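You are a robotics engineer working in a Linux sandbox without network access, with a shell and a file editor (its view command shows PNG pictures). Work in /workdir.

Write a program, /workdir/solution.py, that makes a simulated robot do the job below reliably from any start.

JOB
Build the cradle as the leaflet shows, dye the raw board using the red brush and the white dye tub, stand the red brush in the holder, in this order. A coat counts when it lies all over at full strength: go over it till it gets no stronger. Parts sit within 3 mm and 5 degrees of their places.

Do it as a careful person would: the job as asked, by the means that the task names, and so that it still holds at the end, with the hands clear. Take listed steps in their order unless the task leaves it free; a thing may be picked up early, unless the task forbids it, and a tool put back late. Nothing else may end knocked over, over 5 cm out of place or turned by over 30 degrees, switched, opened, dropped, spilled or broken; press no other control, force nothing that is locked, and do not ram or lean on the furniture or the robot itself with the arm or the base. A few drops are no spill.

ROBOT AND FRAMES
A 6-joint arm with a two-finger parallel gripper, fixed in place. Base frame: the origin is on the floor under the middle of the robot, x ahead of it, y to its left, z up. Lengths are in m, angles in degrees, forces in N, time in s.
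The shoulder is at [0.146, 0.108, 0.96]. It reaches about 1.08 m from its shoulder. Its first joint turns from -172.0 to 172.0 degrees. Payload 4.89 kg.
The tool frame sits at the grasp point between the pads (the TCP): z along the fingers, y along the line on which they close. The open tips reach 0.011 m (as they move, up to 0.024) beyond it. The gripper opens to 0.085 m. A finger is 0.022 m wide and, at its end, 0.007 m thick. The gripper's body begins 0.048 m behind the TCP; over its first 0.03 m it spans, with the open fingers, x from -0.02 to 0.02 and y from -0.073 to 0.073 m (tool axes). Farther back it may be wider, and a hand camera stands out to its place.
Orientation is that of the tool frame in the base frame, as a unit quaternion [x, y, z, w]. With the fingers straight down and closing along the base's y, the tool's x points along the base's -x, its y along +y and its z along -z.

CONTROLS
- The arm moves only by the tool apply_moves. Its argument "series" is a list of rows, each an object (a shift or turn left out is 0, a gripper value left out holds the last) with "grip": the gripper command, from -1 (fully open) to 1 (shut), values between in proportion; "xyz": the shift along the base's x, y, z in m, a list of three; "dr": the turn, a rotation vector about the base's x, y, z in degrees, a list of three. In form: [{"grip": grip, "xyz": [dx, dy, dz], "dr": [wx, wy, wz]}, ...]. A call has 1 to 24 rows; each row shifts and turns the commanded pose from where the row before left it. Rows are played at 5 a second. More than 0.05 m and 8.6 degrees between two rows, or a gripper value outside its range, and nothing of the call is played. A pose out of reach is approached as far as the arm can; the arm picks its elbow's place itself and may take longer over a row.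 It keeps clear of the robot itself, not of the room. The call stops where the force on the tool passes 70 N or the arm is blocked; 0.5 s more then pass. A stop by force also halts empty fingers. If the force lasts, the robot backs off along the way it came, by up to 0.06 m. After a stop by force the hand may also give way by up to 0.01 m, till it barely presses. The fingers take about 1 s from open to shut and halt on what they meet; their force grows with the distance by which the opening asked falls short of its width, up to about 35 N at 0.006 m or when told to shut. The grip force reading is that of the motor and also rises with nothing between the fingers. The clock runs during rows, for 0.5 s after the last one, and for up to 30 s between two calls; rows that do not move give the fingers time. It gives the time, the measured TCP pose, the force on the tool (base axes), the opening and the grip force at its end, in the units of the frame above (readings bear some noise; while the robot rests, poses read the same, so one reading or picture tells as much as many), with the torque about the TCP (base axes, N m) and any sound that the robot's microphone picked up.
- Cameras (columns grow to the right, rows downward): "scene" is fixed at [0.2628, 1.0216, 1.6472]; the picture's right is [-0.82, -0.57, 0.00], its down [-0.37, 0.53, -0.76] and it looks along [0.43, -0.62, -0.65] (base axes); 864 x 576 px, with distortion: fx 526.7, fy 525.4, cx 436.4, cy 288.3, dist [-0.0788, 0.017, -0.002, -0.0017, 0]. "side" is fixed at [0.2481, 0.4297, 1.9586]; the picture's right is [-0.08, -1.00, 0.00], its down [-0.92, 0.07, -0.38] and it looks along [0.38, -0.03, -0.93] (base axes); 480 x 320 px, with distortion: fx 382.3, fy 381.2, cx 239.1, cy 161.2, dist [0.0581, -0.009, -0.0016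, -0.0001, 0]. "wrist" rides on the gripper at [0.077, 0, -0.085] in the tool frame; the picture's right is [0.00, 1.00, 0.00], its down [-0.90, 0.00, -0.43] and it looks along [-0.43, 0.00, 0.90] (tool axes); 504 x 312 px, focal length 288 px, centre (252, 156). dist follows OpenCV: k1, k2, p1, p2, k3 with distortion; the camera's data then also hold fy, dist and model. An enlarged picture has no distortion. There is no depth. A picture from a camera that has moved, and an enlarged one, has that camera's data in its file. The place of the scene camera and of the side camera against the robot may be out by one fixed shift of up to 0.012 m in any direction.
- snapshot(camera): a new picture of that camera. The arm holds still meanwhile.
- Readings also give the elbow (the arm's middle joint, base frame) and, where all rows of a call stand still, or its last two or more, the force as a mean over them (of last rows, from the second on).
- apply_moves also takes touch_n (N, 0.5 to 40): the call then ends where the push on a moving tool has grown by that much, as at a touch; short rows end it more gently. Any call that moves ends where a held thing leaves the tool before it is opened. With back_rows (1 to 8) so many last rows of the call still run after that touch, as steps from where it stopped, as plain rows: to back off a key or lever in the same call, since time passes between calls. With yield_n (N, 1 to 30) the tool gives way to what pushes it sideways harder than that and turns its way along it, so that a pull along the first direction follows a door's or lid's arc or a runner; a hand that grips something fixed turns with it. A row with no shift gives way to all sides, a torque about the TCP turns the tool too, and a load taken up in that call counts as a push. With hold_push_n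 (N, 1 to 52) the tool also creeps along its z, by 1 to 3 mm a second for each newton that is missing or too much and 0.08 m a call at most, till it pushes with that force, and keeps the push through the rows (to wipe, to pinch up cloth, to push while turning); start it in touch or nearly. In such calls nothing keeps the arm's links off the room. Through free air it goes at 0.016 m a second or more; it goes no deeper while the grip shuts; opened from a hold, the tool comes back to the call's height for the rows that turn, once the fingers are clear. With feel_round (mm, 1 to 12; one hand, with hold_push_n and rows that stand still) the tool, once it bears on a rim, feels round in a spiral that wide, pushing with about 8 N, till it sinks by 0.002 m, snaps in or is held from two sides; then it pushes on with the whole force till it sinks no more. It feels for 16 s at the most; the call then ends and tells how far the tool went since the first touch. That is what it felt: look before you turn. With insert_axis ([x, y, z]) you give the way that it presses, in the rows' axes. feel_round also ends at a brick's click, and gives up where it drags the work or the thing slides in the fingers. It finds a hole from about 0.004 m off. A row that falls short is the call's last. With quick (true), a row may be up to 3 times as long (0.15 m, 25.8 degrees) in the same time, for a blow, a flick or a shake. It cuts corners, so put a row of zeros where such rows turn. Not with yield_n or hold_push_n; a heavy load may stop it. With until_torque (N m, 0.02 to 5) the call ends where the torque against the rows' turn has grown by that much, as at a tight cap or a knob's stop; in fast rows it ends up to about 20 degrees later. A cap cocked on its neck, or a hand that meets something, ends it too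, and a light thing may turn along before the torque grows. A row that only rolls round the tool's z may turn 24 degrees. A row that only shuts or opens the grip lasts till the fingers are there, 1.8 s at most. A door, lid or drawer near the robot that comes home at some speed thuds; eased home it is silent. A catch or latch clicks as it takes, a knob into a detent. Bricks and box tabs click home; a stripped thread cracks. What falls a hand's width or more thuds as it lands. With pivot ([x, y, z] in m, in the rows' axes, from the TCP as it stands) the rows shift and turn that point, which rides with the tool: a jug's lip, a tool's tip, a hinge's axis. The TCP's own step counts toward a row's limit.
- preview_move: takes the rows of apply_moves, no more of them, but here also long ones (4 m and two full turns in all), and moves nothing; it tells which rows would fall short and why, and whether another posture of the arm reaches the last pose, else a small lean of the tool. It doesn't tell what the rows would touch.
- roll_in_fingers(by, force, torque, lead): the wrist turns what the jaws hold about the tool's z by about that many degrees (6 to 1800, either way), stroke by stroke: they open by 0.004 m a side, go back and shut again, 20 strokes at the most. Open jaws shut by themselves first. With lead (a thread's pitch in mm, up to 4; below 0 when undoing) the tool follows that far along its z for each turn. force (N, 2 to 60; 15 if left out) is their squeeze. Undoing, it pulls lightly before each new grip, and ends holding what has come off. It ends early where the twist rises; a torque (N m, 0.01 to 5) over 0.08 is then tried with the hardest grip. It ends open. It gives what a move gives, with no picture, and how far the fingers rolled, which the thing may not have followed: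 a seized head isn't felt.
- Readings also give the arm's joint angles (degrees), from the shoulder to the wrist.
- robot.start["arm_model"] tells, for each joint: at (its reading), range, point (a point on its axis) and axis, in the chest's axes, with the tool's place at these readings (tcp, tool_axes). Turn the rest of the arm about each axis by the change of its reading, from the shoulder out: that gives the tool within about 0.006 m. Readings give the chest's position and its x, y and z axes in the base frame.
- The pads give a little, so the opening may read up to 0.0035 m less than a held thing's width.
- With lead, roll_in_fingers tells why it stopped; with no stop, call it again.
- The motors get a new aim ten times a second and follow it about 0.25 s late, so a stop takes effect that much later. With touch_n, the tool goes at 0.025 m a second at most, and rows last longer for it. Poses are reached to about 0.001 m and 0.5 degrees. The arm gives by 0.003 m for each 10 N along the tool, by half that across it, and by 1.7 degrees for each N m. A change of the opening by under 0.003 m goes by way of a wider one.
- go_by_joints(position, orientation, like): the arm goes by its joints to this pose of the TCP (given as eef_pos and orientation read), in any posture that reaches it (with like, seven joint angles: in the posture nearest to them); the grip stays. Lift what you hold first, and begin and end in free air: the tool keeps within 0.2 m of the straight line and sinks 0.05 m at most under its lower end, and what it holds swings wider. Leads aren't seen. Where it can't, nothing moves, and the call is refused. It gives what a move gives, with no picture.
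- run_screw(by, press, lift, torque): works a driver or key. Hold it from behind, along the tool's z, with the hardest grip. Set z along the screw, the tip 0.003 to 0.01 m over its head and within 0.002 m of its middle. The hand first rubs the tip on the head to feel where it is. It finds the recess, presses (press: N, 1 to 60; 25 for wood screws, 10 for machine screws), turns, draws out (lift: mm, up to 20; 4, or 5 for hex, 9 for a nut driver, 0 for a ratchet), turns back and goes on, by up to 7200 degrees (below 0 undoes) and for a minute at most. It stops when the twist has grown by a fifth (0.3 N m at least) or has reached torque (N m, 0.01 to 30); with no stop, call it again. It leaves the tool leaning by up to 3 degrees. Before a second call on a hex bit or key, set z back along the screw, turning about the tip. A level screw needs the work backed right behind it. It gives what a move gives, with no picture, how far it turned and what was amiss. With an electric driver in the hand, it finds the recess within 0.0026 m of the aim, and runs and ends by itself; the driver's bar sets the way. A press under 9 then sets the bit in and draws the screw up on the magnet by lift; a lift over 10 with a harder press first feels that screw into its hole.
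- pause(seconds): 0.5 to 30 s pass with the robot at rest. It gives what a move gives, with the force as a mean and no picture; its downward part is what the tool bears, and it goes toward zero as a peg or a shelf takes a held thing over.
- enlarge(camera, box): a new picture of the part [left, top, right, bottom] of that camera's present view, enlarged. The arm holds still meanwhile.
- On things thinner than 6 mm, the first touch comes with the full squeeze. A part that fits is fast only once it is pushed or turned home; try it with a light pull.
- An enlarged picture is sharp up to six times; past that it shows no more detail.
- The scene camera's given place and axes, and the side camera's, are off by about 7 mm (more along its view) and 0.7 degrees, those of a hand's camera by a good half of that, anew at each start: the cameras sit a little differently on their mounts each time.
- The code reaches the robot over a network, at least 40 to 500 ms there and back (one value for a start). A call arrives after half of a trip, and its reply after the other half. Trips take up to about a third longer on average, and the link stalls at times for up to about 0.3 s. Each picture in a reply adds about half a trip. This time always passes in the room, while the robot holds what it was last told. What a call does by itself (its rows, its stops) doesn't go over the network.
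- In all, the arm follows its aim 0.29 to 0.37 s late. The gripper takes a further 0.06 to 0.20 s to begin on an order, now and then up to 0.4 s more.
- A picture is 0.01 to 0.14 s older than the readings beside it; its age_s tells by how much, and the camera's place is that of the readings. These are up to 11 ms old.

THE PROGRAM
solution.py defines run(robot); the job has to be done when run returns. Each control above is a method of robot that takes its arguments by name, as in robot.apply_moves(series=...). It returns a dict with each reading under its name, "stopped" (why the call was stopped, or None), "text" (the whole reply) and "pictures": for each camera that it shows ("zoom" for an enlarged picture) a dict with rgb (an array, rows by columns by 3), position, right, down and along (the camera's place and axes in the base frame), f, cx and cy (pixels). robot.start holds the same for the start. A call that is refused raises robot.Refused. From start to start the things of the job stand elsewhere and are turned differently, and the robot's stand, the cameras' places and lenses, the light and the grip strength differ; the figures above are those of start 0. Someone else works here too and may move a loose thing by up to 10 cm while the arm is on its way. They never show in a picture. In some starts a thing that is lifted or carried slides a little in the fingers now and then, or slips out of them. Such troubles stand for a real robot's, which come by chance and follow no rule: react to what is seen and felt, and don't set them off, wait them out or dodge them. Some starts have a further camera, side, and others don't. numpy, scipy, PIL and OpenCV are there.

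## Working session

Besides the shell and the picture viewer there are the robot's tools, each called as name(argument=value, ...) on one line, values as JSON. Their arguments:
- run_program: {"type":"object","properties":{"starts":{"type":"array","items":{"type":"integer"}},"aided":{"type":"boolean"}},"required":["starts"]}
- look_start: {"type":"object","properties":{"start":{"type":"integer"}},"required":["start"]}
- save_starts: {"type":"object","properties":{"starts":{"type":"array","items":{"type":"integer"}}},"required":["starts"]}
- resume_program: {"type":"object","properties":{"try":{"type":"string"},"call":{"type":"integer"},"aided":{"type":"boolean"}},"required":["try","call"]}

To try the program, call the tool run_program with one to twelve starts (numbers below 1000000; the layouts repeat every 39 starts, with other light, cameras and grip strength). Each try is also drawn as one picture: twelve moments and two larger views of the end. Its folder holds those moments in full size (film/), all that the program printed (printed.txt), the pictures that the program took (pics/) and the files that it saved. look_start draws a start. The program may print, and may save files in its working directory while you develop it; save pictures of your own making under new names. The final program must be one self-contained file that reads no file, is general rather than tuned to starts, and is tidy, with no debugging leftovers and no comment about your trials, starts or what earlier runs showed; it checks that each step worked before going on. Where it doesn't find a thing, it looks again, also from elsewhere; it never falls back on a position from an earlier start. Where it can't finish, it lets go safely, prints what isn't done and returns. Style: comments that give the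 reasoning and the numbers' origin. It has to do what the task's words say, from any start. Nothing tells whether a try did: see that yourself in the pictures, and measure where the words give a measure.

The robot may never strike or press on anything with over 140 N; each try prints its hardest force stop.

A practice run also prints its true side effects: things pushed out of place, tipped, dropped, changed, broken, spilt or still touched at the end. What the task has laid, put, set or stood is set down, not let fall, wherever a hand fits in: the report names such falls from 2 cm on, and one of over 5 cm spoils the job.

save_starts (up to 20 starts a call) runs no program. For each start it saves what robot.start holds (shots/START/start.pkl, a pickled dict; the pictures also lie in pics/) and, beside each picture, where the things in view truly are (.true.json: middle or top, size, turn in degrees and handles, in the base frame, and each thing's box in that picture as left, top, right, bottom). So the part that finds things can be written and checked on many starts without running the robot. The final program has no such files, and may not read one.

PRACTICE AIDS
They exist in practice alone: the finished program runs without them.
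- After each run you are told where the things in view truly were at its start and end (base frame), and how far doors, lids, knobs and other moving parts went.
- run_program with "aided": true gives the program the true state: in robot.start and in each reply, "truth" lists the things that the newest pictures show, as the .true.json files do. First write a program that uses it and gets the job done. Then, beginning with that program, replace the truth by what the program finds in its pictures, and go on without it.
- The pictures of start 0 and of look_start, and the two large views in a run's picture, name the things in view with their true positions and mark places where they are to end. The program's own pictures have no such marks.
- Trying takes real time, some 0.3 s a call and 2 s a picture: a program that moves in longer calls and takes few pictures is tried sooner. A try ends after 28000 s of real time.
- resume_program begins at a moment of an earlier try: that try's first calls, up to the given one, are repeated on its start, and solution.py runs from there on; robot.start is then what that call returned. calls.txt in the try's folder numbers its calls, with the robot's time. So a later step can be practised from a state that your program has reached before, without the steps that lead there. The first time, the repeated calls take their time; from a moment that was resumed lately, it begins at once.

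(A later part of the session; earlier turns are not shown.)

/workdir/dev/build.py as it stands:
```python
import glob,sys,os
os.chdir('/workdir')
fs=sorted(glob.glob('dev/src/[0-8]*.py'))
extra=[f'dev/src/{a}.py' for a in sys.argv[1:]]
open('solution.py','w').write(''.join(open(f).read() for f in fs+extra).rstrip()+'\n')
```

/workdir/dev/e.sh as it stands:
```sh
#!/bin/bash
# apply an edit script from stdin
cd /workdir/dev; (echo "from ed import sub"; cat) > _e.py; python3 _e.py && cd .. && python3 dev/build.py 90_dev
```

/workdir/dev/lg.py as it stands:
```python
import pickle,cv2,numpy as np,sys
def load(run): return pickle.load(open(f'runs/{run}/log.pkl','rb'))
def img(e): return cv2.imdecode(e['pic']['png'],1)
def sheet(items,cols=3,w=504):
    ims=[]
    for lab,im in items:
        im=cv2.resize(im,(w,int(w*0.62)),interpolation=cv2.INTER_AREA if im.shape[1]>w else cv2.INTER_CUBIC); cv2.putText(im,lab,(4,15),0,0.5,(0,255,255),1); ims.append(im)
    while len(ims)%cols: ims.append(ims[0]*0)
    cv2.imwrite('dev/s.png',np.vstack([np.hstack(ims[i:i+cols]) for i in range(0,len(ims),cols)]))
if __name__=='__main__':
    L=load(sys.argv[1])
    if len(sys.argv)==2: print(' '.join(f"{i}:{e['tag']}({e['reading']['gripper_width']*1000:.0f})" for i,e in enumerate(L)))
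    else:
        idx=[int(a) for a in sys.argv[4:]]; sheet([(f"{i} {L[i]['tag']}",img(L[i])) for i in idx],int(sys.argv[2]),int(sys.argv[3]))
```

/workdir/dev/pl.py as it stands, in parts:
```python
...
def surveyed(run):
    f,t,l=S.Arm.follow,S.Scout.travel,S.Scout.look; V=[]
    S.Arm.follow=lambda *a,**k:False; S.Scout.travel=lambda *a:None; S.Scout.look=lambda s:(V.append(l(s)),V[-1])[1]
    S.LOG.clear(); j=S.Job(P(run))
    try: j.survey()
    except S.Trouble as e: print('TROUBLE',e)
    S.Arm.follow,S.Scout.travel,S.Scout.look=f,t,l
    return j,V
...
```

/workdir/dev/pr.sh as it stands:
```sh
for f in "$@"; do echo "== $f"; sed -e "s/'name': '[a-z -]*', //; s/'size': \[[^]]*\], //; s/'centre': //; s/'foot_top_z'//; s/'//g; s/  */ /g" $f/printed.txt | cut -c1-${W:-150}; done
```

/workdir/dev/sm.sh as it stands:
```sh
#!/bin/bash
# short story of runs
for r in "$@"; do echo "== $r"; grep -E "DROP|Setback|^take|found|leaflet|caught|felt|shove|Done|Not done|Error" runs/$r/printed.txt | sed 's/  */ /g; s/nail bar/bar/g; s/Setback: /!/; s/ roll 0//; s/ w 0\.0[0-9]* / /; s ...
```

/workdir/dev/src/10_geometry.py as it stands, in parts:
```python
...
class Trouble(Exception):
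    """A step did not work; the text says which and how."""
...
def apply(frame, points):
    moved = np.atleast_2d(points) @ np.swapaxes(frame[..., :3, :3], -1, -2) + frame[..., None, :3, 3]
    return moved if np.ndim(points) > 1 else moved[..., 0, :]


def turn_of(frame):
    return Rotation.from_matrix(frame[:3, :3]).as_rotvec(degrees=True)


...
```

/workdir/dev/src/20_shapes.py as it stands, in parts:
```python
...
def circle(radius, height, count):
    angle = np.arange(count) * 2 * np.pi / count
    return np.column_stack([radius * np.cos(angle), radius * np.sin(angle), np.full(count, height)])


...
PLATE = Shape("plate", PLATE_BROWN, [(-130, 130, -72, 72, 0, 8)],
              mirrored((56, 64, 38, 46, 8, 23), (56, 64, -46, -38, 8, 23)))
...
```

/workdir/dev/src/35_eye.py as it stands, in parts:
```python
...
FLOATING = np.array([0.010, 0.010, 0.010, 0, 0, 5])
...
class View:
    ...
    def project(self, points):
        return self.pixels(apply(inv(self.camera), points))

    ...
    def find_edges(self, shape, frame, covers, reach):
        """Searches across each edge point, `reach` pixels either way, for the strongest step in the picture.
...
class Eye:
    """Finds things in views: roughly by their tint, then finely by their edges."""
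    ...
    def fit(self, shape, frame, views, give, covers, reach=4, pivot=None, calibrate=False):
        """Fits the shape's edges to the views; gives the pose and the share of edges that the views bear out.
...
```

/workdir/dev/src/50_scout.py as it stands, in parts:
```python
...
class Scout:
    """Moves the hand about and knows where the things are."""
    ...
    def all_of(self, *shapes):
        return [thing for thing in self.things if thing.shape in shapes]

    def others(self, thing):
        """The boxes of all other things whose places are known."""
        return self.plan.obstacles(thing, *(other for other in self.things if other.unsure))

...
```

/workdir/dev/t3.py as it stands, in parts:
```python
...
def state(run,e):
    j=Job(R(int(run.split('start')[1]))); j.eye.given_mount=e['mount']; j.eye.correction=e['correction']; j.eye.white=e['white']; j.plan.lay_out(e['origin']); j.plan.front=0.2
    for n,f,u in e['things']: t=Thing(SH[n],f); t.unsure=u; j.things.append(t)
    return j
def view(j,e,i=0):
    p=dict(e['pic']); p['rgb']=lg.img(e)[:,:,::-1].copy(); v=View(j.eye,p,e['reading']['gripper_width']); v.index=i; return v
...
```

```bash
cd /workdir; W=140 dev/pr.sh runs/024_start21 | head -75
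```

```text
== runs/024_start21
survey [0.7572 0.2878 0.7995] 90.0 cam [-1.5 -1.7 5.8] [ 0.22 -0.15 -0.14] front 0.19 
 leaflet [359.2 41.5 0. ] -89.4 
 holder [-302.9 -21.7 0. ] -179.1 
 red brush [-308.9 -21.8 86.5] -89.1 err [ 1. -0.1 -0. ] 
 white dye tub [-197.3 -22.1 0. ] 19.8 err [ 1.3 0.5 -0.5] 
 board [ 9.6 124.9 0. ] 89.8 err [ 0.3 1.4 -0.2] yaw -0.2 
 bearer [301.7 94.8 0. ] -88.5 err [ 0.4 1.5 -0.5] yaw 0.5 
 bearer [280.7 139.9 0. ] -91.1 err [ 0.3 1.5 -0.5] yaw -0.1 
 nail bar [-398.2 68.9 0. ] 128.8 err [ 1.4 -0.4 -0.5] yaw 0.8 
 nail bar [-224.7 143.8 0. ] 86.3 err [ 0.5 0.1 -0.5] yaw 0.3
take bearer t=42.3 cost 3.2 roll 0 w 0.024 at [ 5. 0. 29.] z [ 0.01 0.34 -0.94]
 sight #8/1 q0.73 bearer err [ 1.8 1.5 -0.5] yaw 0.1
 sight #9/1 q0.83 bearer err [ 1.8 3.9 -0.5] yaw 0.1
 hold #10 q0.84 moved [3.2 1.3 3. ] [ 0. 0.4 -0. ] bearer err [ 1.2 -2.9 2.6] yaw -0.2 tilt 1/1
 hold #11 q0.96 moved [ 1.1 0. -0.3] [ 0.1 -0.5 -0.1] bearer err [ 1.3 -3.3 2. ] yaw -0.3 tilt 1/1
 pressed left 11.7 off [ 0. -1.1] F [-2.01 -3.52 5.2 ]
 felt True at [ 1.3 -0.4 -4.3] in 4s F [-2.7 1.4 0.7]
 felt False at [-0.6 0. -0.2] in 56s F [ 2.3 -7.4 2.5]
 seat False left 2.6 F [ 2.3 -7.4 2.5]
 hold #12 q0.94 moved [ 0.6 0.2 -0.2] [ 0. -0.2 0.1] bearer err [ 1.6 -4. 1.9] yaw 0.0
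 pressed left 11.9 off [ 0.1 -1. ] F [-0.6 -4.66 4.9 ]
 felt True at [ 1.4 -0.3 -2.4] in 4s F [-2.9 1.1 -0.4]
 seat True left 2.4 F [-0.16 0.23 2.69]
 sight #13/1 q0.59 bearer err [ 2.5 1.7 -0.5] yaw 0.2
take bearer t=226.8 cost 0.7 roll 0 w 0.024 at [ 5. 0. 29.] z [-0. 0.34 -0.94]
 sight #14/1 q0.58 bearer err [ 2.1 1.6 -0.5] yaw 0.1
 sight #15/1 q0.81 bearer err [ 1.7 3.5 -0.5] yaw 0.1
 hold #16 q0.85 moved [5.3 1.4 2. ] [ 0. -0.3 -0.1] bearer err [ 1.7 -4.3 1. ] yaw -0.5 tilt 1/1
 hold #17 q0.97 moved [0.3 0. 1.1] [0.1 0.6 0.1] bearer err [ 1.7 -4. 2.9] yaw 0.1 tilt 1/1
 pressed left 12.0 off [-0.1 -1.3] F [-0.17 -3.1 5.66]
 felt True at [ 0.9 -0.5 -4. ] in 3s F [0.1 3.3 1. ]
 felt False at [-1. -0.6 0.1] in 55s F [ 2.5 -7.6 1.7]
 seat False left 3.2 F [ 2.5 -7.6 1.7]
 hold #18 q0.95 moved [-0.2 -0.2 -0.6] [ 0. 0.1 -0. ] bearer err [ 1.4 -4.6 1.7] yaw -0.1
 pressed left 12.0 off [ 0.2 -0.9] F [-2.37 -3.49 4.48]
 felt True at [ 1.8 -0.7 -2.4] in 4s F [-2.5 1.6 -1.1]
 seat True left 2.3 F [-1. 0.58 2.89]
 sight #19/1 q0.55 bearer err [ 2. 1.7 -0.5] yaw 0.1
take bearer t=368.2 cost 0.7 roll 0 w 0.024 at [ 5. 0. 29.] z [-0. 0.34 -0.94]
 sight #20/1 q0.62 bearer err [ 2. 1.8 -0.5] yaw 0.1
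 sight #21/1 q0.80 bearer err [ 1.6 3.9 -0.5] yaw 0.2
 hold #22 q0.82 moved [6. 1.4 2.4] [ 0.1 -0.5 -0.1] bearer err [ 1.2 -4.7 1.5] yaw 0.1 tilt 1/1
 hold #23 q0.95 moved [-0.2 0. 0.3] [0. 0.3 0. ] bearer err [ 1.7 -4.3 2.2] yaw 0.1
 pressed left 12.4 off [-0. -1.1] F [-1.45 -3.95 4.59]
 felt True at [ 1.8 -0.5 -2.1] in 4s F [-2.7 2.5 -0.2]
 felt False at [-0.7 0.2 -0.2] in 53s F [ 0.3 -11.8 2. ]
 seat False left 2.9 F [ 0.3 -11.8 2. ]
 hold #24 q0.95 moved [-0.2 0.1 0.2] [ 0. -0. 0.1] bearer err [ 1.7 -4.6 2.3] yaw 0.0 tilt 1/1
 pressed left 12.1 off [ 0.2 -1.1] F [-1.99 -4.36 6.31]
 felt True at [ 1.1 -0.3 -2.2] in 3s F [-2.8 -0.3 0. ]
 felt False at [-0.7 -0.2 0. ] in 51s F [ 0.7 -10.6 1.9]
 seat False left 3.0 F [ 0.7 -10.6 1.9]
Setback: the bearer would not go into its place
 pressed left 2.9 off [0.4 0.5] F [-0.86 -0.92 4.49]
find_again bearer [0.608 0.568 0.804] # 25
 found q0.74 [0.609 0.564 0.802] bearer err [0.5 0.5 1.8] yaw 0.2
take bearer t=590.4 cost 0.7 roll 0 w 0.024 at [ 5. 0. 29.] z [-0.01 0.34 -0.94]
 sight #28/1 q0.79 bearer err [1.4 0.4 1.8] yaw 0.3
 sight #29/1 q0.86 bearer err [1.2 0.6 1.8] yaw 0.3
 hold #30 q0.76 moved [1.4 1.4 0.4] [0. 0.7 0.1] bearer err [ 1.8 -1.3 2.3] yaw 0.3
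Setback: it slipped out of the fingers
find_again bearer [0.611 0.518 0.833] # 31
 found q0.71 [0.613 0.563 0.801] bearer err [ 0. -0.4 1. ] yaw 0.6 tilt 2/0
take bearer t=672.1 cost 1.8 roll 0 w 0.024 at [ 5. 0. 29.] z [-0.02 0.36 -0.93]
 sight #34/1 q0.75 bearer err [ 1.1 -0.1 1. ] yaw 0.6 tilt 2/0
 sight #35/1 q0.85 bearer err [ 0.6 -2.5 1. ] yaw 0.3 tilt 2/0
 hold #36 q0.96 moved [2.9 1.2 1.5] [ 0. -0.3 -0.1] bearer err [ 0.7 -3.8 2.4] yaw 0.5
 hold #37 q0.92 moved [ 0.3 -0. -0.6] [ 0.1 -0.9 -0.1] bearer err [ 1.6 -4. 1.9] yaw -0.1 tilt 1/1
 pressed left 11.3 off [-0.4 -1.4] F [ 0.06 -2.85 5.06]
 felt True at [ 1.5 -0.5 -4.4] in 3s F [-2.8 0.6 0.4]
 seat True left 2.5 F [-0.59 1.19 3.01]
 sight #38/1 q0.61 bearer err [ 2. 1.5 -0.5] yaw 0.3
take bearer t=764.2 cost 0.7 roll 0 w 0.024 at [ 5. 0. 29.] z [-0. 0.34 -0.94]
 sight #39/1 q0.61 bearer err [ 1.9 1.6 -0.5] yaw 0.3
```

```bash
cd /workdir; W=100 N=26 dev/sm.sh 024_start16 024_start22 024_start23 024_start24 024_start12 024_start4 024_start7 | grep -v "^take bar\|^take board"
```

```text
== 024_start16
 leaflet [361.1 34.6 0. ] -90.5 
take bearer t=37.4 cost 0.7 at [ 5. 0. 29.] z [ 0.02 0.34 -0.94]
take bearer t=126.1 cost 0.7 at [ 5. 0. 29.] z [ 0.04 0.34 -0.94]
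!slip
 found q0.88 [0.811 0.425 0.8 ] bearer err [ 0.7 -0.1 0.2] yaw 0.0
take bearer t=184.8 cost 0.7 at [ 5. 0. 29.] z [-0. 0.34 -0.94]
!slip
 found q0.93 [ 0.75 -0.202 0.8 ] bar err [ 0.9 -0.5 0.2] yaw -0.1
take red brush t=543.9 cost 0.3 at [50. -2. 6.] z [ 0.44 0.01 -0.9 ]
DROP red brush [-29. 31. 174.] t 596.4
!slip
 found q0.41 [0.806 0.013 0.802] red brush err [ 1.6 -0. -2.6] tilt 92/91
take red brush t=618.6 cost 3.9 at [47. 0. 28.] z [ 0.38 0.81 -0.45]
take red brush t=743.6 cost 0.3 at [50. -2. 6.] z [ 0.44 0.06 -0.9 ]
DROP red brush [-287. 32. 169.] t 906.6
!slip
 found q0.32 [ 0.871 -0.119 0.802] red brush err [ 1.8 -0.7 -1.8] tilt 86/86
take red brush t=950.5 cost 3.2 at [42. 0. 29.] z [ 0.05 -0.43 -0.9 ]
take red brush t=1069.7 cost 0.3 at [50. -2. 6.] z [ 0.44 0.01 -0.9 ]
!slip
 found q0.42 [ 0.865 -0.195 0.798] red brush err [ 2. -0.2 -2.3] tilt 89/90
take red brush t=1223.9 cost 5.0 at [52. 0. 33.] z [ 0.14 0.48 -0.87]
== 024_start22
 leaflet [357.2 44.9 0. ] -89.4 
take bearer t=38.6 cost 0.6 at [-4. 0. 29.] z [-0. -0.26 -0.97]
take bearer t=120.9 cost 0.6 at [-4. 0. 29.] z [ 0.02 -0.26 -0.97]
!the bar has slid too far in the fingers
 found q0.94 [0.734 0.379 0.8 ] bar err [ 0. -0.6 0. ] yaw -0.1
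!the bar is not where it was
 found q0.39 [0.862 0.285 0.825] bar err [-0.1 -0.3 -0.1] yaw 0.4
!the bar has slid too far in the fingers
 found q0.93 [0.735 0.379 0.8 ] bar err [-0.7 -0.4 0. ] yaw 0.3
take red brush t=766.2 cost 0.6 at [ 58. -13. 6.] z [ 0.34 0.01 -0.94]
DROP red brush [-84. 15. 177.] t 816.4
!slip
 found q0.39 [0.835 0.041 0.845] red brush err [-0.1 -0.3 -1.2] tilt 53/54
take red brush t=840.0 cost 2.4 at [39. 0. 20.] z [ 0.07 -0.61 -0.79]
DROP red brush [-153. 21. 149.] t 882.7
!slip
 found q0.40 [0.808 0.044 0.825] red brush err [-0. -0.9 -0.9] tilt 70/71
take red brush t=903.1 cost 3.1 at [69. 0. 20.] z [ 0.38 -0.72 -0.58]
DROP red brush [-251. 12. 169.] t 948.8
== 024_start23
 leaflet [361.4 38.8 0. ] -89.8 
take bearer t=40.8 cost 2.0 at [ 8. 0. 29.] z [ 0.02 0.57 -0.82]
take bearer t=138.0 cost 1.8 at [36. 0. 29.] z [ 0.04 0.34 -0.94]
take red brush t=432.8 cost 0.3 at [50. -2. 6.] z [ 0.44 0.02 -0.9 ]
DROP red brush [-157. 21. 169.] t 534.3
!slip
!did not find the red brush again
Not done: the coat is not at full strength; the brush is not in the holder; the red brush was lost f
== 024_start24
 leaflet [368.7 35. 0. ] -90.6 
take bearer t=40.3 cost 0.7 at [-5. 0. 29.] z [-0.05 -0.34 -0.94]
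take bearer t=127.8 cost 2.4 roll 5 at [ 5. 0. 29.] z [ 0.03 0.34 -0.94]
 felt True at [ 0.7 -0.5 -2.9] in 1s
 felt False at [-3.1 -2.7 -0.3] in 66s
take red brush t=481.7 cost 0.0 at [50. -1. 6.] z [ 0.27 0. -0.96]
DROP red brush [-56. 20. 172.] t 629.4
 caught again 0.0121
!slip
 found q0.42 [ 0.827 -0.119 0.798] red brush err [-0.7 0.9 -2.2] tilt 89/90
!found no way to take the red brush
 found q0.39 [ 0.827 -0.119 0.798] red brush err [-0.7 0.8 -2.1] tilt 89/90
!found no way to take the red brush
 found q0.72 [ 0.827 -0.119 0.798] red brush err [-0.8 0.7 -1.8] tilt 89/90
!found no way to take the red brush
 found q0.31 [ 0.827 -0.119 0.798] red brush err [-0.7 0.8 -1.7] tilt 89/90
!found no way to take the red brush
 found q0.46 [ 0.827 -0.119 0.798] red brush err [-0.7 0.7 -2.3] tilt 89/90
!found no way to take the red brush
 found q0.34 [ 0.827 -0.119 0.798] red brush err [-0.7 0.8 -2.1] tilt 89/90
!found no way to take the red brush
 found q0.60 [ 0.827 -0.119 0.798] red brush err [-0.7 0.6 -2. ] tilt 89/90
!found no way to take the red brush
== 024_start12
 leaflet [361.6 34.7 0. ] -90.5 
take bearer t=39.5 cost 1.0 at [ 6. 0. 29.] z [ 0.05 0.42 -0.91]
take bearer t=137.6 cost 1.0 at [16. 0. 27.] z [-0. 0. -1.]
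!the bearer lies otherwise than was planned for
take bearer t=157.8 cost 0.7 at [ 5. 0. 29.] z [-0.02 0.34 -0.94]
!the bearer lies otherwise than was planned for
take bearer t=176.6 cost 0.7 at [ 5. 0. 29.] z [-0.02 0.34 -0.94]
take red brush t=437.7 cost 0.2 at [50. -2. 6.] z [ 0.44 0.01 -0.9 ]
DROP red brush [ 77. 136. 163.] t 488.2
!slip
 found q0.47 [0.799 0.235 0.856] red brush err [ 1. 0.2 -1.3] tilt 70/71
take red brush t=512.5 cost 1.6 at [49. 0. 9.] z [-0.37 0.44 -0.81]
DROP red brush [ 23. 77. 177.] t 560.5
!slip
 found q0.36 [0.744 0.244 0.822] red brush err [160. -70.8 815.9] tilt 5/90
take red brush t=643.2 cost 1.3 at [69. 11. 6.] z [-0.24 -0.15 -0.96]
!the red brush is not where it was
 found q0.49 [0.743 0.243 0.814] red brush err [159.2 -72.1 807.5] tilt 5/90
take red brush t=758.9 cost 2.9 at [68. 15. 6.] z [-0.44 -0.15 -0.89]
!the red brush lies otherwise than was planned for
take red brush t=782.9 cost 0.1 at [50. -1. 6.] z [ 0.21 0.09 -0.97]
!the red brush is not where it was
 found q0.45 [0.733 0.25 0.814] red brush err [151.3 -64.7 808.6] tilt 8/90
== 024_start4
 leaflet [361.5 34.8 0. ] -90.5 
take bearer t=39.0 cost 1.0 at [ 6. 0. 29.] z [ 0.02 0.42 -0.91]
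take bearer t=131.6 cost 2.7 roll 5 at [ 2. 0. 28.] z [-0. 0.17 -0.98]
take red brush t=412.9 cost 0.3 at [50. -2. 6.] z [ 0.44 0.01 -0.9 ]
DROP red brush [-340. -2. 166.] t 489.8
 caught again 0.0119
DROP red brush [-424. 3. 161.] t 527.6
!slip
 found q0.23 [ 0.927 -0.264 0.868] red brush err [ 0.5 0.4 -0.8] tilt 71/70
!found no way to take the red brush
 found q0.40 [ 0.931 -0.267 0.856] red brush err [ 1.4 0.2 -1.3] tilt 70/70
!found no way to take the red brush
 found q0.34 [ 0.928 -0.264 0.868] red brush err [ 1.1 0.3 -0.8] tilt 70/70
!found no way to take the red brush
 found q0.22 [ 0.931 -0.267 0.856] red brush err [ 1.2 0.3 -1. ] tilt 70/70
!found no way to take the red brush
 found q0.33 [ 0.93 -0.267 0.856] red brush err [ 1. 0.3 -1. ] tilt 70/70
!found no way to take the red brush
 found q0.23 [ 0.931 -0.267 0.857] red brush err [ 1.4 0.2 -0.8] tilt 70/70
!found no way to take the red brush
 found q0.28 [ 0.928 -0.264 0.868] red brush err [ 1.1 0.1 -0.8] tilt 70/70
!found no way to take the red brush
 found q0.26 [ 0.93 -0.267 0.856] red brush err [ 1.1 0.1 -1. ] tilt 70/70
== 024_start7
 leaflet [361.2 34.7 0. ] -90.5 
take bearer t=44.0 cost 0.8 at [ 5. 0. 29.] z [-0. 0.34 -0.94]
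take bearer t=130.1 cost 0.5 at [-1. 0. 28.] z [-0. -0.09 -1. ]
!the bar is not where it was
 found q0.93 [ 0.775 -0.028 0.8 ] bar err [-0.8 1.1 0.3] yaw 0.0
take red brush t=495.0 cost 0.3 at [50. -2. 6.] z [ 0.43 0.01 -0.9 ]
DROP red brush [-112. 33. 175.] t 541.7
!slip
 found q0.44 [0.858 0.083 0.836] red brush err [ 0.6 1.8 -2.3] tilt 69/69
!found no way to take the red brush
 found q0.42 [0.859 0.082 0.836] red brush err [ 0.5 0.7 -2. ] tilt 68/69
!found no way to take the red brush
 found q0.37 [0.859 0.082 0.837] red brush err [ 0.6 1.1 -1.9] tilt 68/69
!found no way to take the red brush
 found q0.42 [0.859 0.082 0.837] red brush err [ 0.4 0.9 -1.8] tilt 68/69
!found no way to take the red brush
 found q0.37 [0.858 0.082 0.837] red brush err [ 0.2 1. -1.3] tilt 68/69
!found no way to take the red brush
 found q0.42 [0.859 0.082 0.837] red brush err [ 0.4 1.2 -1.9] tilt 68/69
!found no way to take the red brush
 found q0.38 [0.858 0.082 0.837] red brush err [ 0.3 0.9 -1.8] tilt 68/69
!found no way to take the red brush
```

```bash
cd /workdir; cat dev/pl.py; cat dev/t8.py; cat dev/t3.py; python3 dev/lg.py 024_start21 4 480 0 1 2 3 4 5 6 7 9 10 11 13
```

```text
# mock robot replaying the pics folder of a run (for surveys): class P
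import sys,pickle,time,glob,json; sys.path[:0]=['.','dev']
import solution as S, lg, numpy as np, cv2
def pics(run):
    return sorted(glob.glob(f'runs/{run}/pics/*_wrist.png'),key=lambda f:int(f.split('/')[-1].split('_')[0]))[1:]
def pic(f):
    p=json.load(open(f[:-4]+'.json')); p['rgb']=cv2.imread(f)[:,:,::-1].copy(); return p
class P:
    def __init__(s,run):
        n=int(run.split("start")[1]); s.start=pickle.load(open(f'shots/{n%39}/start.pkl','rb')); s.F=pics(run); s.i=0
        s.truth=[x for f in glob.glob(f'shots/{n%39}/pics/*.true.json') for x in json.load(open(f))['things']]
    def snapshot(s,camera):
        s.i+=1; return {'pictures':{'wrist':pic(s.F[s.i-1])},'truth':s.truth}
def surveyed(run):
    f,t,l=S.Arm.follow,S.Scout.travel,S.Scout.look; V=[]
    S.Arm.follow=lambda *a,**k:False; S.Scout.travel=lambda *a:None; S.Scout.look=lambda s:(V.append(l(s)),V[-1])[1]
    S.LOG.clear(); j=S.Job(P(run))
    try: j.survey()
    except S.Trouble as e: print('TROUBLE',e)
    S.Arm.follow,S.Scout.travel,S.Scout.look=f,t,l
    return j,V
if __name__=='__main__':
    for run in sys.argv[1:]:
        t=time.time(); print(run); j,V=surveyed(run); print(round(time.time()-t,1),'s',len(V),'pictures')
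# overlay of the fitted outline: green borne out, red not
import sys,time; sys.path[:0]=['.','dev']
from t3 import *
ims=[]
for run,i,fn in eval(sys.argv[1]):
    e=lg.load(run)[i]; j=state(run,e); v=view(j,e,i); V=[v]; cam=v.camera; c=cam[:3,3]+cam[:3,2]*(0.83-cam[2,3])/cam[2,2]
    tool=pose(e['reading']['eef_pos'],Rotation.from_quat(e['reading']['orientation']).as_rotvec(degrees=True))
    if e['held']:
        sh=SH[e['held'][0]]; F=tool@inv(e['held'][1]); t=min(j.all_of(sh),key=lambda t:np.linalg.norm(t.place-F[:3,3])); t.frame=F
        pivot=flat(tool[:3,3],yaw_of(tool@flat((0,0,0),90))-90); give=IN_FINGERS; reach=10
    else:
        near=tool[2,3]<0.93
        t=min(j.all_of(BRUSH,*PARTS),key=lambda t:np.linalg.norm(t.centre-(tool[:3,3]-(0,0,.06) if near else c))); pivot=None; give=SLIDING*(0.2 if near else 1); reach=6
    cov=j.others(t); f,q=j.eye.fit(t.shape,t.frame,V,give,cov,reach,pivot) if fn=="fit" else j.eye.track(t.shape,t.frame,V,give,cov,reach,give if pivot is None else give*ALONG_PADS,0.1 if pivot is None else 0.012,pivot)
    p,n,fo,s=v.find_edges(t.shape,f,cov,1.5); at=v.project(apply(f,p)); miss=(at*n).sum(1)-fo
    slack=np.maximum(0.8,0.0005*v.focal/np.linalg.norm(apply(f,p)-v.camera[:3,3],axis=1)); b=s*np.exp(-0.5*(miss/slack)**2)
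    im=cv2.resize(lg.img(e),None,fx=2,fy=2,interpolation=cv2.INTER_CUBIC)
    for a,x in zip(at,b): cv2.circle(im,tuple(((a+.5)*2).astype(int).tolist()),2,(0,255,0) if x>.5 else (0,0,255),-1)
    ims.append((f'{run} {i} q{q:.2f}',im))
lg.sheet(ims,2,int(sys.argv[2]) if sys.argv[2:] else 700)
# replay of hunts on look_round triples of a log: every loose thing near the middle is searched as if lost
import sys,time; sys.path[:0]=['.','dev']
import lg,pickle,solution as S
from solution import *
from solution import _truth_of
SH={s.name:s for s in (PLATE,LEAFLET,HOLDER,BRUSH,TUB,BOARD,BEARER,BAR)}
class R:
    def __init__(s,n): s.start=pickle.load(open(f'shots/{n%39}/start.pkl','rb'))
def state(run,e):
    j=Job(R(int(run.split('start')[1]))); j.eye.given_mount=e['mount']; j.eye.correction=e['correction']; j.eye.white=e['white']; j.plan.lay_out(e['origin']); j.plan.front=0.2
    for n,f,u in e['things']: t=Thing(SH[n],f); t.unsure=u; j.things.append(t)
    return j
def view(j,e,i=0):
    p=dict(e['pic']); p['rgb']=lg.img(e)[:,:,::-1].copy(); v=View(j.eye,p,e['reading']['gripper_width']); v.index=i; return v
if __name__=='__main__':
    run=sys.argv[1]; L=lg.load(run)
    for i in map(int,sys.argv[2:]):
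        j=state(run,L[i]); V=[view(j,L[k],k) for k in(i,i+1,i+2)]; T=[x for k in(i,i+1,i+2) for x in L[k]['truth']]
        cam=V[1].camera; c=cam[:3,3]+cam[:3,2]*(0.83-cam[2,3])/cam[2,2]
        lost=[t for t in j.things if t.unsure]
        for t in lost+[t for t in j.all_of(TUB,BRUSH,*PARTS) if not t.unsure and np.linalg.norm(t.centre[:2]-c[:2])<0.16]:
            t0=time.time(); sc,f=j.hunt(t,V,pose(c)@boxes((-200,200,-200,200,-30,130))[0])
            print(run,i,'LOST' if t.unsure else '',t.shape.name,round(float(sc),2),f'{np.linalg.norm(f[:2,3]-c[:2])*1000:.0f}mm '+_truth_of(Thing(t.shape,f),T,0) if f is not None else None,f'{time.time()-t0:.0f}s',flush=True)
            if t.unsure and f is not None and sc>CERTAIN: t.frame,t.unsure=f,False
```

View /workdir/dev/s.png

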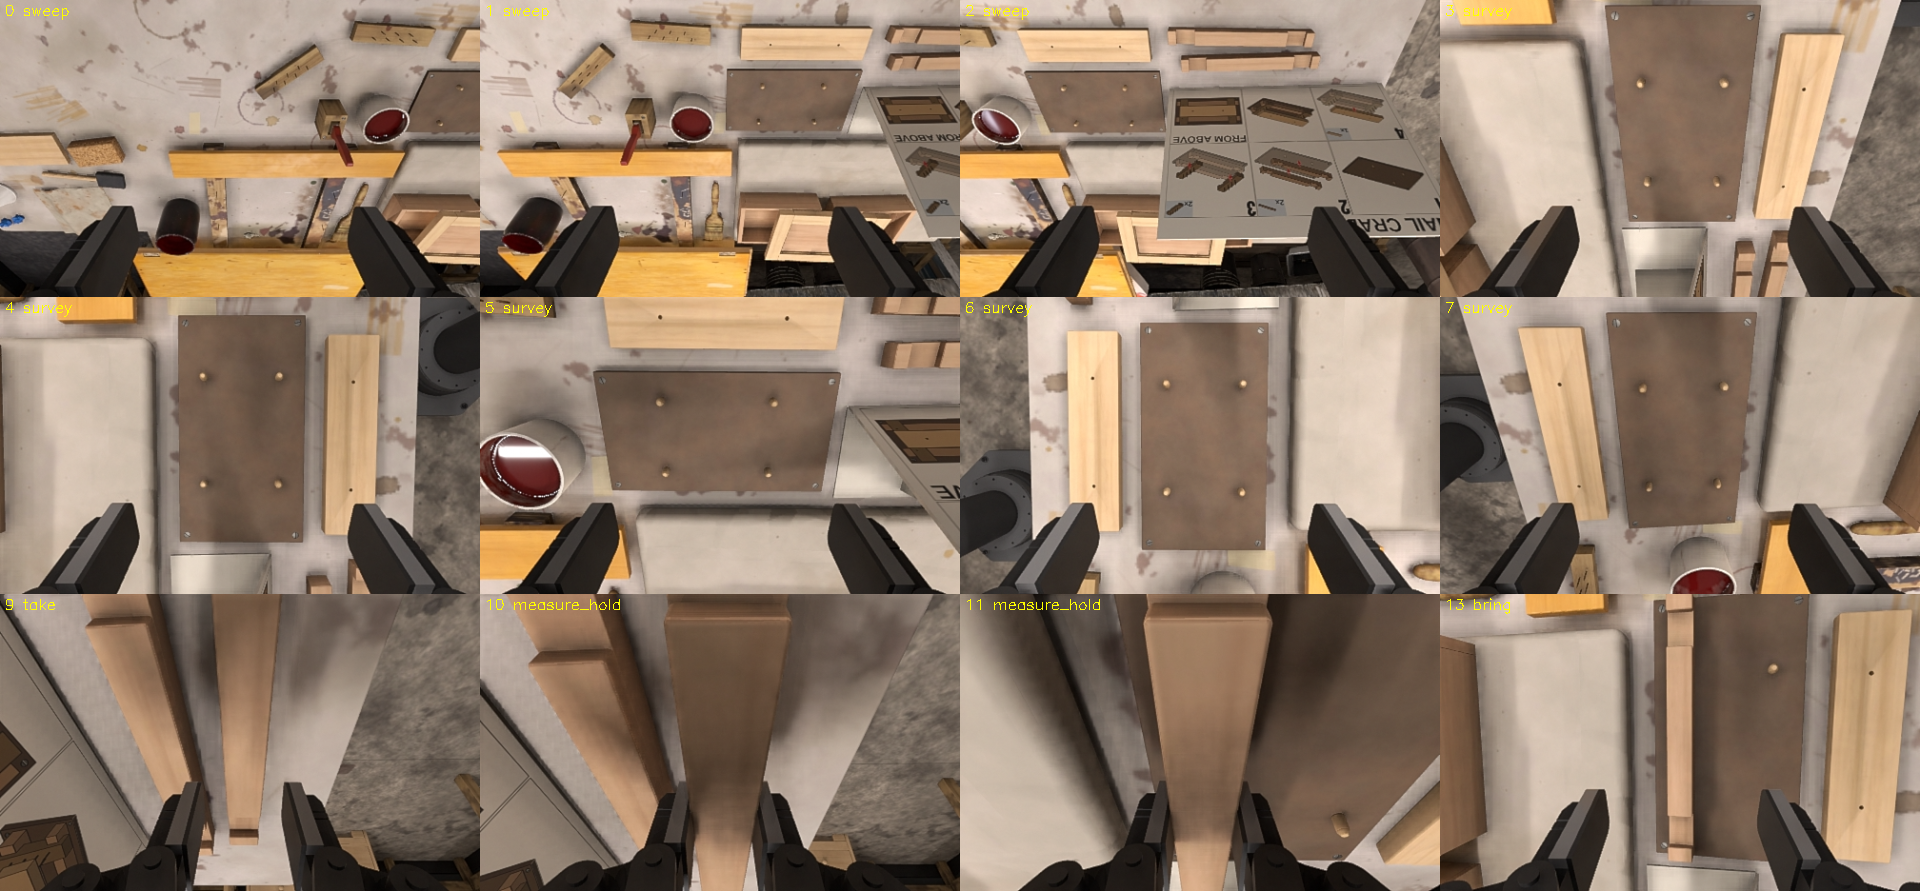

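```bash
cd /workdir; python3 dev/build.py 90_dev; cat > dev/t10.py <<'EOF'
import sys; sys.path[:0]=['.','dev']
from t3 import *
run=sys.argv[1]; L=lg.load(run); k=next(i for i,e in enumerate(L) if e['tag']=='take')
j=state(run,L[k]); V=[view(j,L[i],i) for i in range(k) if L[i]['tag'] in('sweep','survey')][:8]; t=j.all_of(PLATE)[0]; cov=j.others(t); ims=[]
for v in V:
    p,n,fo,s=v.find_edges(PLATE,t.frame,cov,1.5); at=v.project(apply(t.frame,p)); miss=(at*n).sum(1)-fo; b=s*np.exp(-0.5*(miss/0.8)**2)
    im=cv2.resize(lg.img(L[v.index]),None,fx=2,fy=2,interpolation=cv2.INTER_CUBIC)
    for a,x in zip(at,b): cv2.circle(im,tuple(((a+.5)*2).astype(int).tolist()),2,(0,255,0) if x>.5 else (0,0,255),-1)
    ims.append((f'{v.index} q{b.mean():.2f}',im))
lg.sheet(ims[2:],2,900)
f=t.frame
for r in (10,6,3,3):
    f,q=j.eye.fit(PLATE,f,V,FLOATING,cov,r,calibrate=True); print(r,f[:3,3].round(4),round(q,2),(j.eye.correction[:3,3]*1000).round(1),turn_of(j.eye.correction).round(2))
EOF
python3 dev/t10.py 024_start21; grep -h "^survey" runs/02[1234]*/printed.txt | cut -c1-100
```

```text
10 [0.7562 0.2896 0.7998] 0.95 [-0.8 -1.   9.8] [ 0.36 -0.27 -0.12]
6 [0.7562 0.2896 0.7998] 0.95 [-0.8 -1.   9.8] [ 0.37 -0.27 -0.12]
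3 [0.7562 0.2896 0.7998] 0.95 [-0.8 -1.   9.8] [ 0.37 -0.27 -0.12]
3 [0.7562 0.2896 0.7998] 0.95 [-0.8 -1.   9.8] [ 0.37 -0.27 -0.12]
survey [0.7554 0.1909 0.7996] 90.02 cam [ 0.7 -2.4 -0.8] [ 0.29  0.01 -0.06] front 0.195 
survey [0.9061 0.1897 0.8005] 89.97 cam [-2.5  0.4  4.7] [ 0.45  0.08 -0.01] front 0.205 
survey [0.9058 0.1899 0.7995] 90.0 cam [-0.3  1.2 -5.6] [0.32 0.01 0.51] front 0.205 
survey [0.8567 0.1399 0.8003] 89.95 cam [-1.4  4.9 -1.1] [ 0.18  0.27 -0.12] front 0.205 
survey [0.7554 0.1386 0.7999] 89.93 cam [ 2.4  4.2 -0.2] [ 0.14  0.2  -0.27] front 0.19 
survey [0.9046 0.191  0.8   ] 89.95 cam [-2.  -2.1  0.5] [ 0.18  0.09 -0.42] front 0.205 
survey [0.8053 0.1407 0.7994] 89.93 cam [ 0.5  2.1 -2.8] [-0.12 -0.06  0.51] front 0.2 
survey [0.8539 0.1409 0.7996] 90.02 cam [-1.5 -2.4 -1.1] [ 0.08 -0.5  -0.5 ] front 0.205 
survey [0.8544 0.1398 0.8003] 89.95 cam [ 3.  -4.   2.4] [-0.03  0.14  0.03] front 0.205 
survey [0.8549 0.2915 0.8003] 90.01 cam [-3.6  0.7  1.9] [-0.02  0.05 -0.27] front 0.205 
survey [0.8567 0.1399 0.8002] 89.93 cam [-1.3  4.9 -1.1] [ 0.18  0.26 -0.11] front 0.205 
survey [0.7554 0.1386 0.8   ] 89.96 cam [ 2.3  4.  -0.2] [ 0.1   0.22 -0.28] front 0.19 
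survey [0.806  0.2407 0.7994] 89.96 cam [ 0.3 -0.4  7.1] [-0.05  0.14  0.33] front 0.205 
survey [0.9061 0.1897 0.8004] 89.9 cam [-2.4  0.3  4.7] [0.43 0.06 0.06] front 0.205 
survey [0.8558 0.1915 0.7999] 89.98 cam [1.5 2.5 2.3] [ 0.48 -0.57  0.03] front 0.205 
survey [0.8043 0.2902 0.8006] 89.94 cam [  3.    5.7 -12.3] [ 0.16 -0.34 -0.23] front 0.205 
survey [0.8542 0.0902 0.8007] 89.94 cam [-0.8  1.9  2.3] [-0.06 -0.09  0.39] front 0.205 
survey [0.9043 0.2392 0.7995] 89.95 cam [-5.1 -1.6  2. ] [-0.3   0.1   0.21] front 0.205 
survey [0.8048 0.1896 0.7999] 89.96 cam [2.6 0.  4.4] [-0.08 -0.07 -0.1 ] front 0.205 
survey [0.9061 0.1896 0.801 ] 89.95 cam [-2.6 -0.2  4. ] [0.36 0.07 0.  ] front 0.205 
survey [0.906  0.0897 0.8002] 89.99 cam [ 1.   2.7 -2. ] [-0.15  0.31  0.  ] front 0.205 
survey [0.7572 0.2878 0.7995] 90.0 cam [-1.5 -1.7  5.8] [ 0.22 -0.15 -0.14] front 0.19 
survey [0.8549 0.1897 0.8   ] 90.02 cam [ 1.5 -0.8  3.1] [ 0.53  0.03 -0.44] front 0.205 
survey [0.9046 0.2887 0.7996] 89.91 cam [-2.1 -2.7  5.4] [-0.01 -0.01  0.3 ] front 0.205 
survey [0.8544 0.1902 0.8003] 89.93 cam [-1.   4.4  1.3] [-0.04 -0.05  0.02] front 0.205 
survey [0.9057 0.1898 0.8002] 89.97 cam [ 0.1  1.2 -6.2] [ 0.31 -0.03  0.53] front 0.205 
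survey [0.9047 0.1908 0.8003] 89.94 cam [-2.  -2.3  0.3] [ 0.14  0.09 -0.41] front 0.205 
```

View /workdir/dev/s.png

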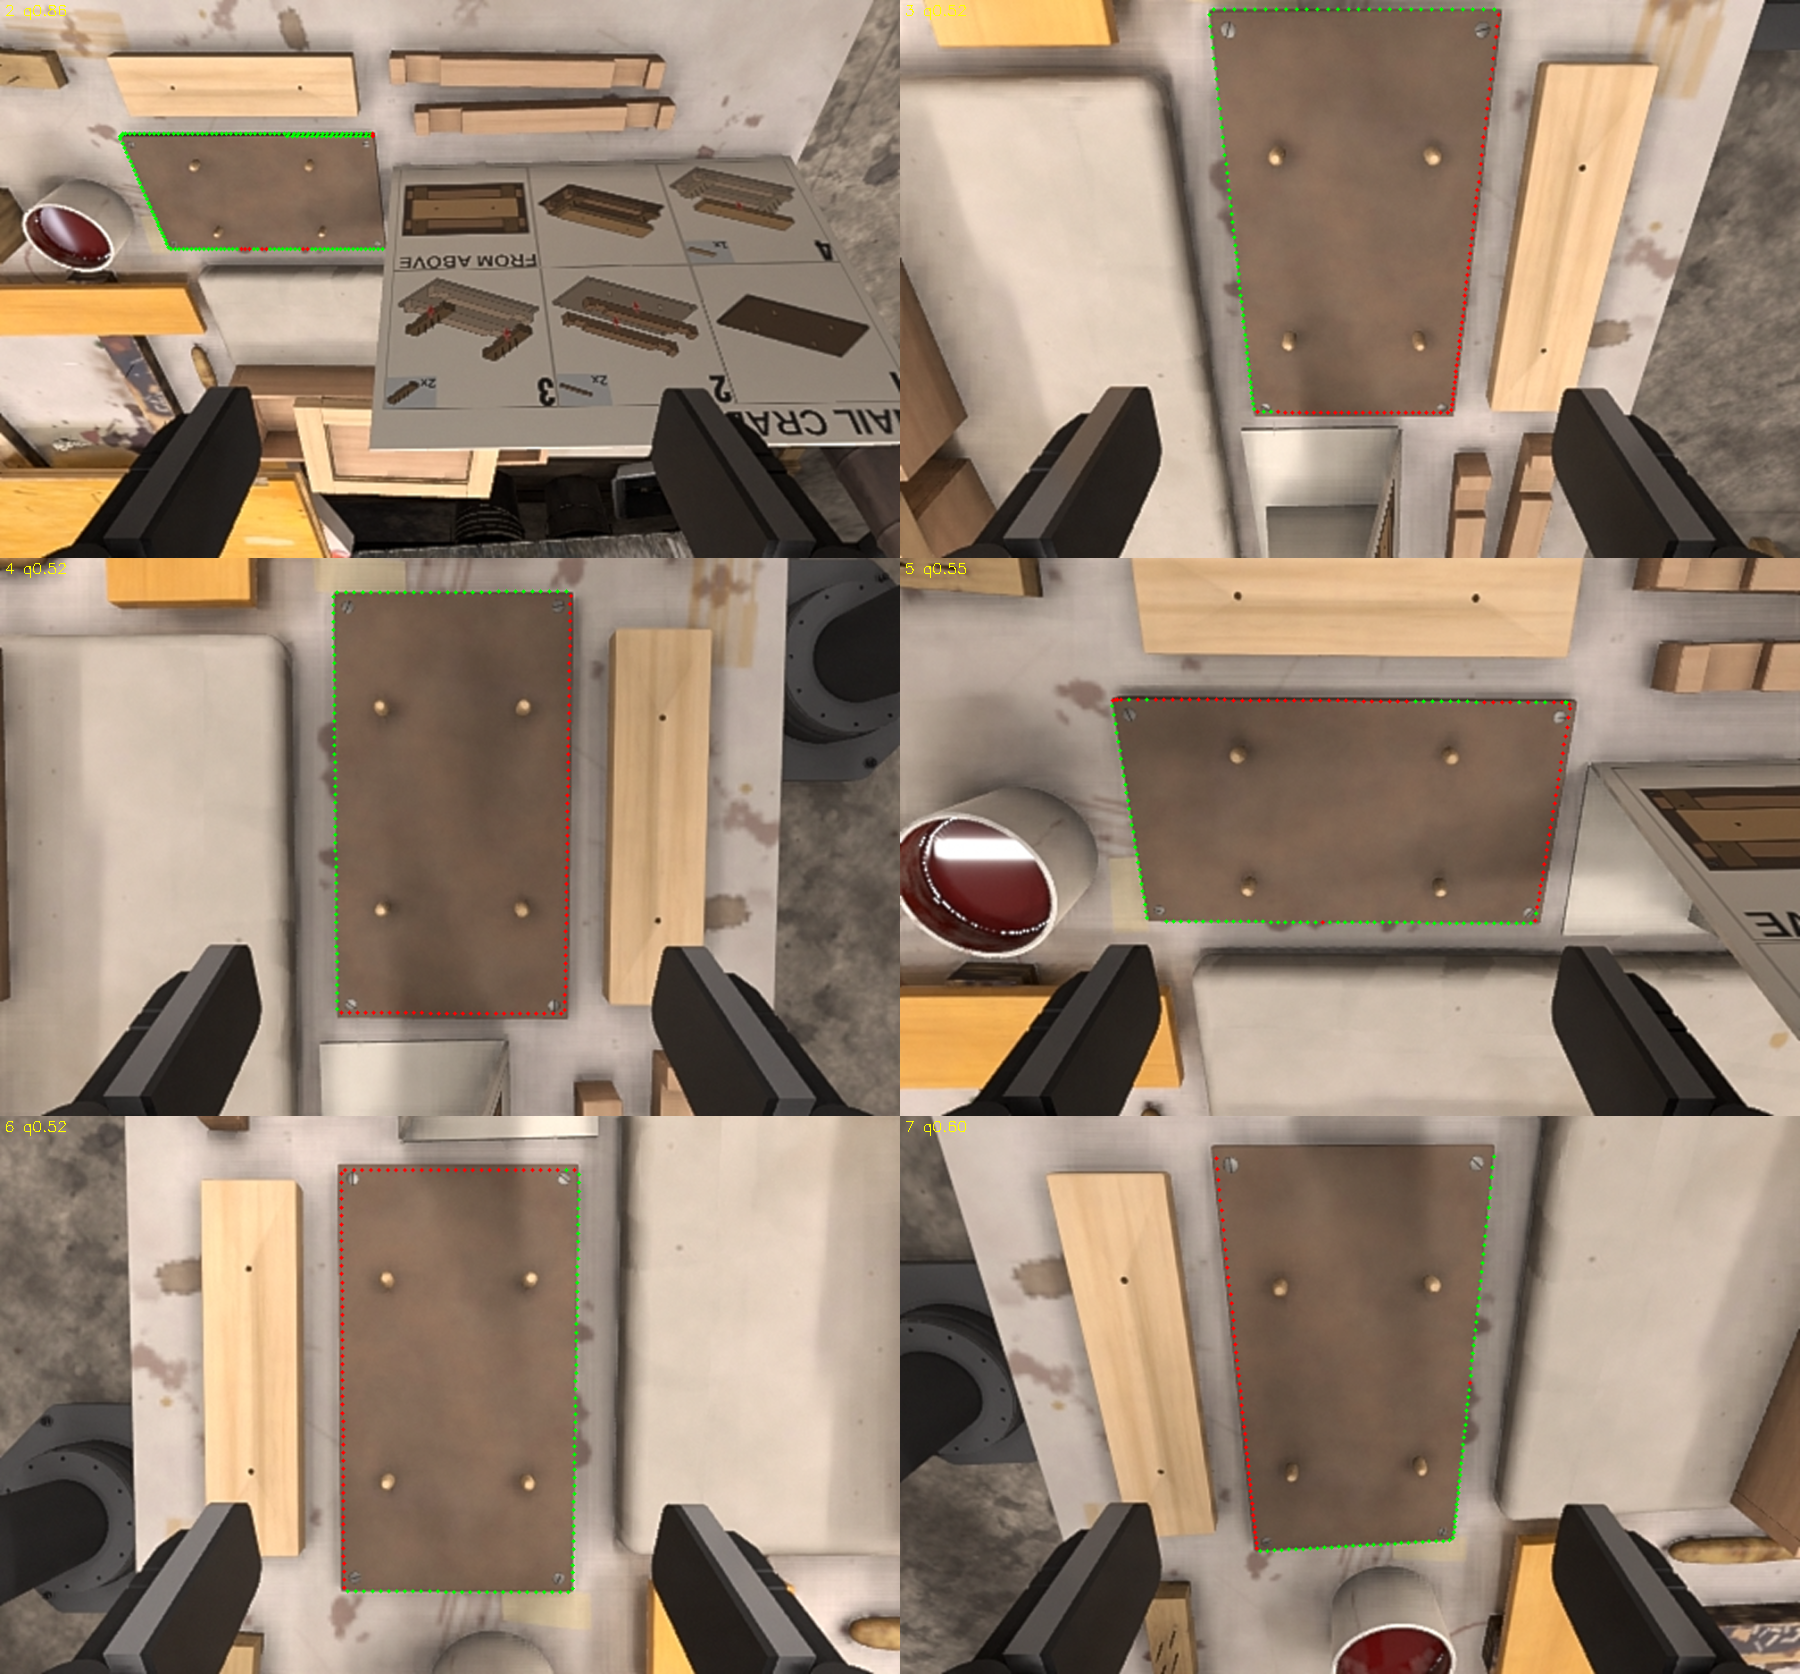

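```bash
cd /workdir; dev/e.sh <<'EOF'
sub('50', '''        for reach in (10, 3):
            plate.frame, borne = self.eye.fit(PLATE, plate.frame, views + close, FLOATING, self.others(plate), reach, calibrate=True)
        if borne < PLATE.enough:
            raise Trouble("could not calibrate the camera on the plate")
''', '''        for reach in (10, 10, 6, 14, 6):
            plate.frame, borne = self.eye.fit(PLATE, plate.frame, views + close, FLOATING, self.others(plate), reach, calibrate=True)
            if borne > 0.85 and reach < 10:  # with only two sides of the plate matched it comes to 0.55
                break
        if borne < 0.7:
            raise Trouble("could not calibrate the camera on the plate")
''')
EOF
cat > dev/t11.py <<'EOF'
import sys; sys.path[:0]=['.','dev']
from pl import *
_f=S.Eye.fit; out=[]
def fit(s,*a,**k):
    r=_f(s,*a,**k)
    if k.get('calibrate'): out.append(round(r[1],2))
    return r
S.Eye.fit=fit
_d=S.Scout.discover
class Stop(Exception): pass
def disc(s,shape,*a):
    if shape is S.TUB: print(run,out,s.plan.origin[:3,3].round(4),(s.eye.correction[:3,3]*1000).round(1),flush=True); raise S.Trouble('')
    return _d(s,shape,*a)
S.Scout.discover=disc
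for run in sys.argv[1:]: out.clear(); surveyed(run)
EOF
export OMP_NUM_THREADS=1; R=($(ls runs | grep -E "^(021|022_start(9|10|13|14)|023_start(15|17|18|19|20)|024_start(16|21|22|23|24))")); n=${#R[@]}; (python3 -W ignore dev/t11.py ${R[@]:0:n/2} > dev/o1.txt 2>&1 & python3 -W ignore dev/t11.py ${R[@]:n/2} > dev/o2.txt 2>&1; wait); cat dev/o1.txt dev/o2.txt | grep -v TROUBLE
```

```text
021_start1 [0.92, 0.92, 0.92] [0.7554 0.1909 0.7997] [ 0.7 -2.3 -0.9]
021_start12 [0.91, 0.92, 0.92] [0.9061 0.1897 0.8004] [-2.5  0.4  4.7]
021_start4 [0.9, 0.9, 0.9] [0.9058 0.1899 0.7995] [-0.3  1.2 -5.6]
021_start5 [0.9, 0.9, 0.9] [0.8567 0.1399 0.8003] [-1.4  4.9 -1.1]
021_start6 [0.88, 0.88, 0.88] [0.7554 0.1386 0.8003] [ 2.5  4.4 -0.6]
021_start7 [0.94, 0.94, 0.94] [0.9046 0.191  0.8   ] [-2.  -2.1  0.5]
021_start8 [0.91, 0.91, 0.91] [0.8053 0.1407 0.7994] [ 0.5  2.1 -2.8]
022_start10 [0.87, 0.87, 0.87] [0.8539 0.1409 0.7995] [-1.5 -2.4 -1.1]
022_start13 [0.94, 0.94, 0.94] [0.8544 0.1398 0.8003] [ 3.  -4.1  2.3]
022_start14 [0.94, 0.94, 0.94] [0.8549 0.2915 0.8003] [-3.7  0.6  2. ]
022_start9 [0.93, 0.93, 0.94] [0.806  0.2407 0.7994] [ 0.3 -0.4  7.1]
023_start15 [0.95, 0.95, 0.95] [0.8558 0.1915 0.7999] [1.4 2.5 2.3]
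023_start17 [0.91, 0.91, 0.91] [0.8043 0.2902 0.8006] [  3.    5.7 -12.3]
023_start18 [0.89, 0.89, 0.89] [0.8542 0.0902 0.8007] [-0.8  1.9  2.3]
023_start19 [0.87, 0.87, 0.87] [0.9043 0.2393 0.7995] [-5.  -1.9  2. ]
023_start20 [0.94, 0.94, 0.94] [0.8048 0.1896 0.7999] [2.6 0.1 4.5]
024_start16 [0.93, 0.93, 0.94] [0.906  0.0897 0.8002] [ 1.   2.6 -1.9]
024_start21 [0.92, 0.92, 0.92] [0.7572 0.2878 0.7995] [-1.5 -1.7  5.8]
024_start22 [0.94, 0.94, 0.94] [0.8549 0.1897 0.8   ] [ 1.5 -0.8  3.2]
024_start23 [0.88, 0.88, 0.88] [0.9046 0.2887 0.7996] [-2.1 -2.8  5.4]
024_start24 [0.95, 0.95, 0.95] [0.8544 0.1902 0.8003] [-0.9  4.4  1.3]
```

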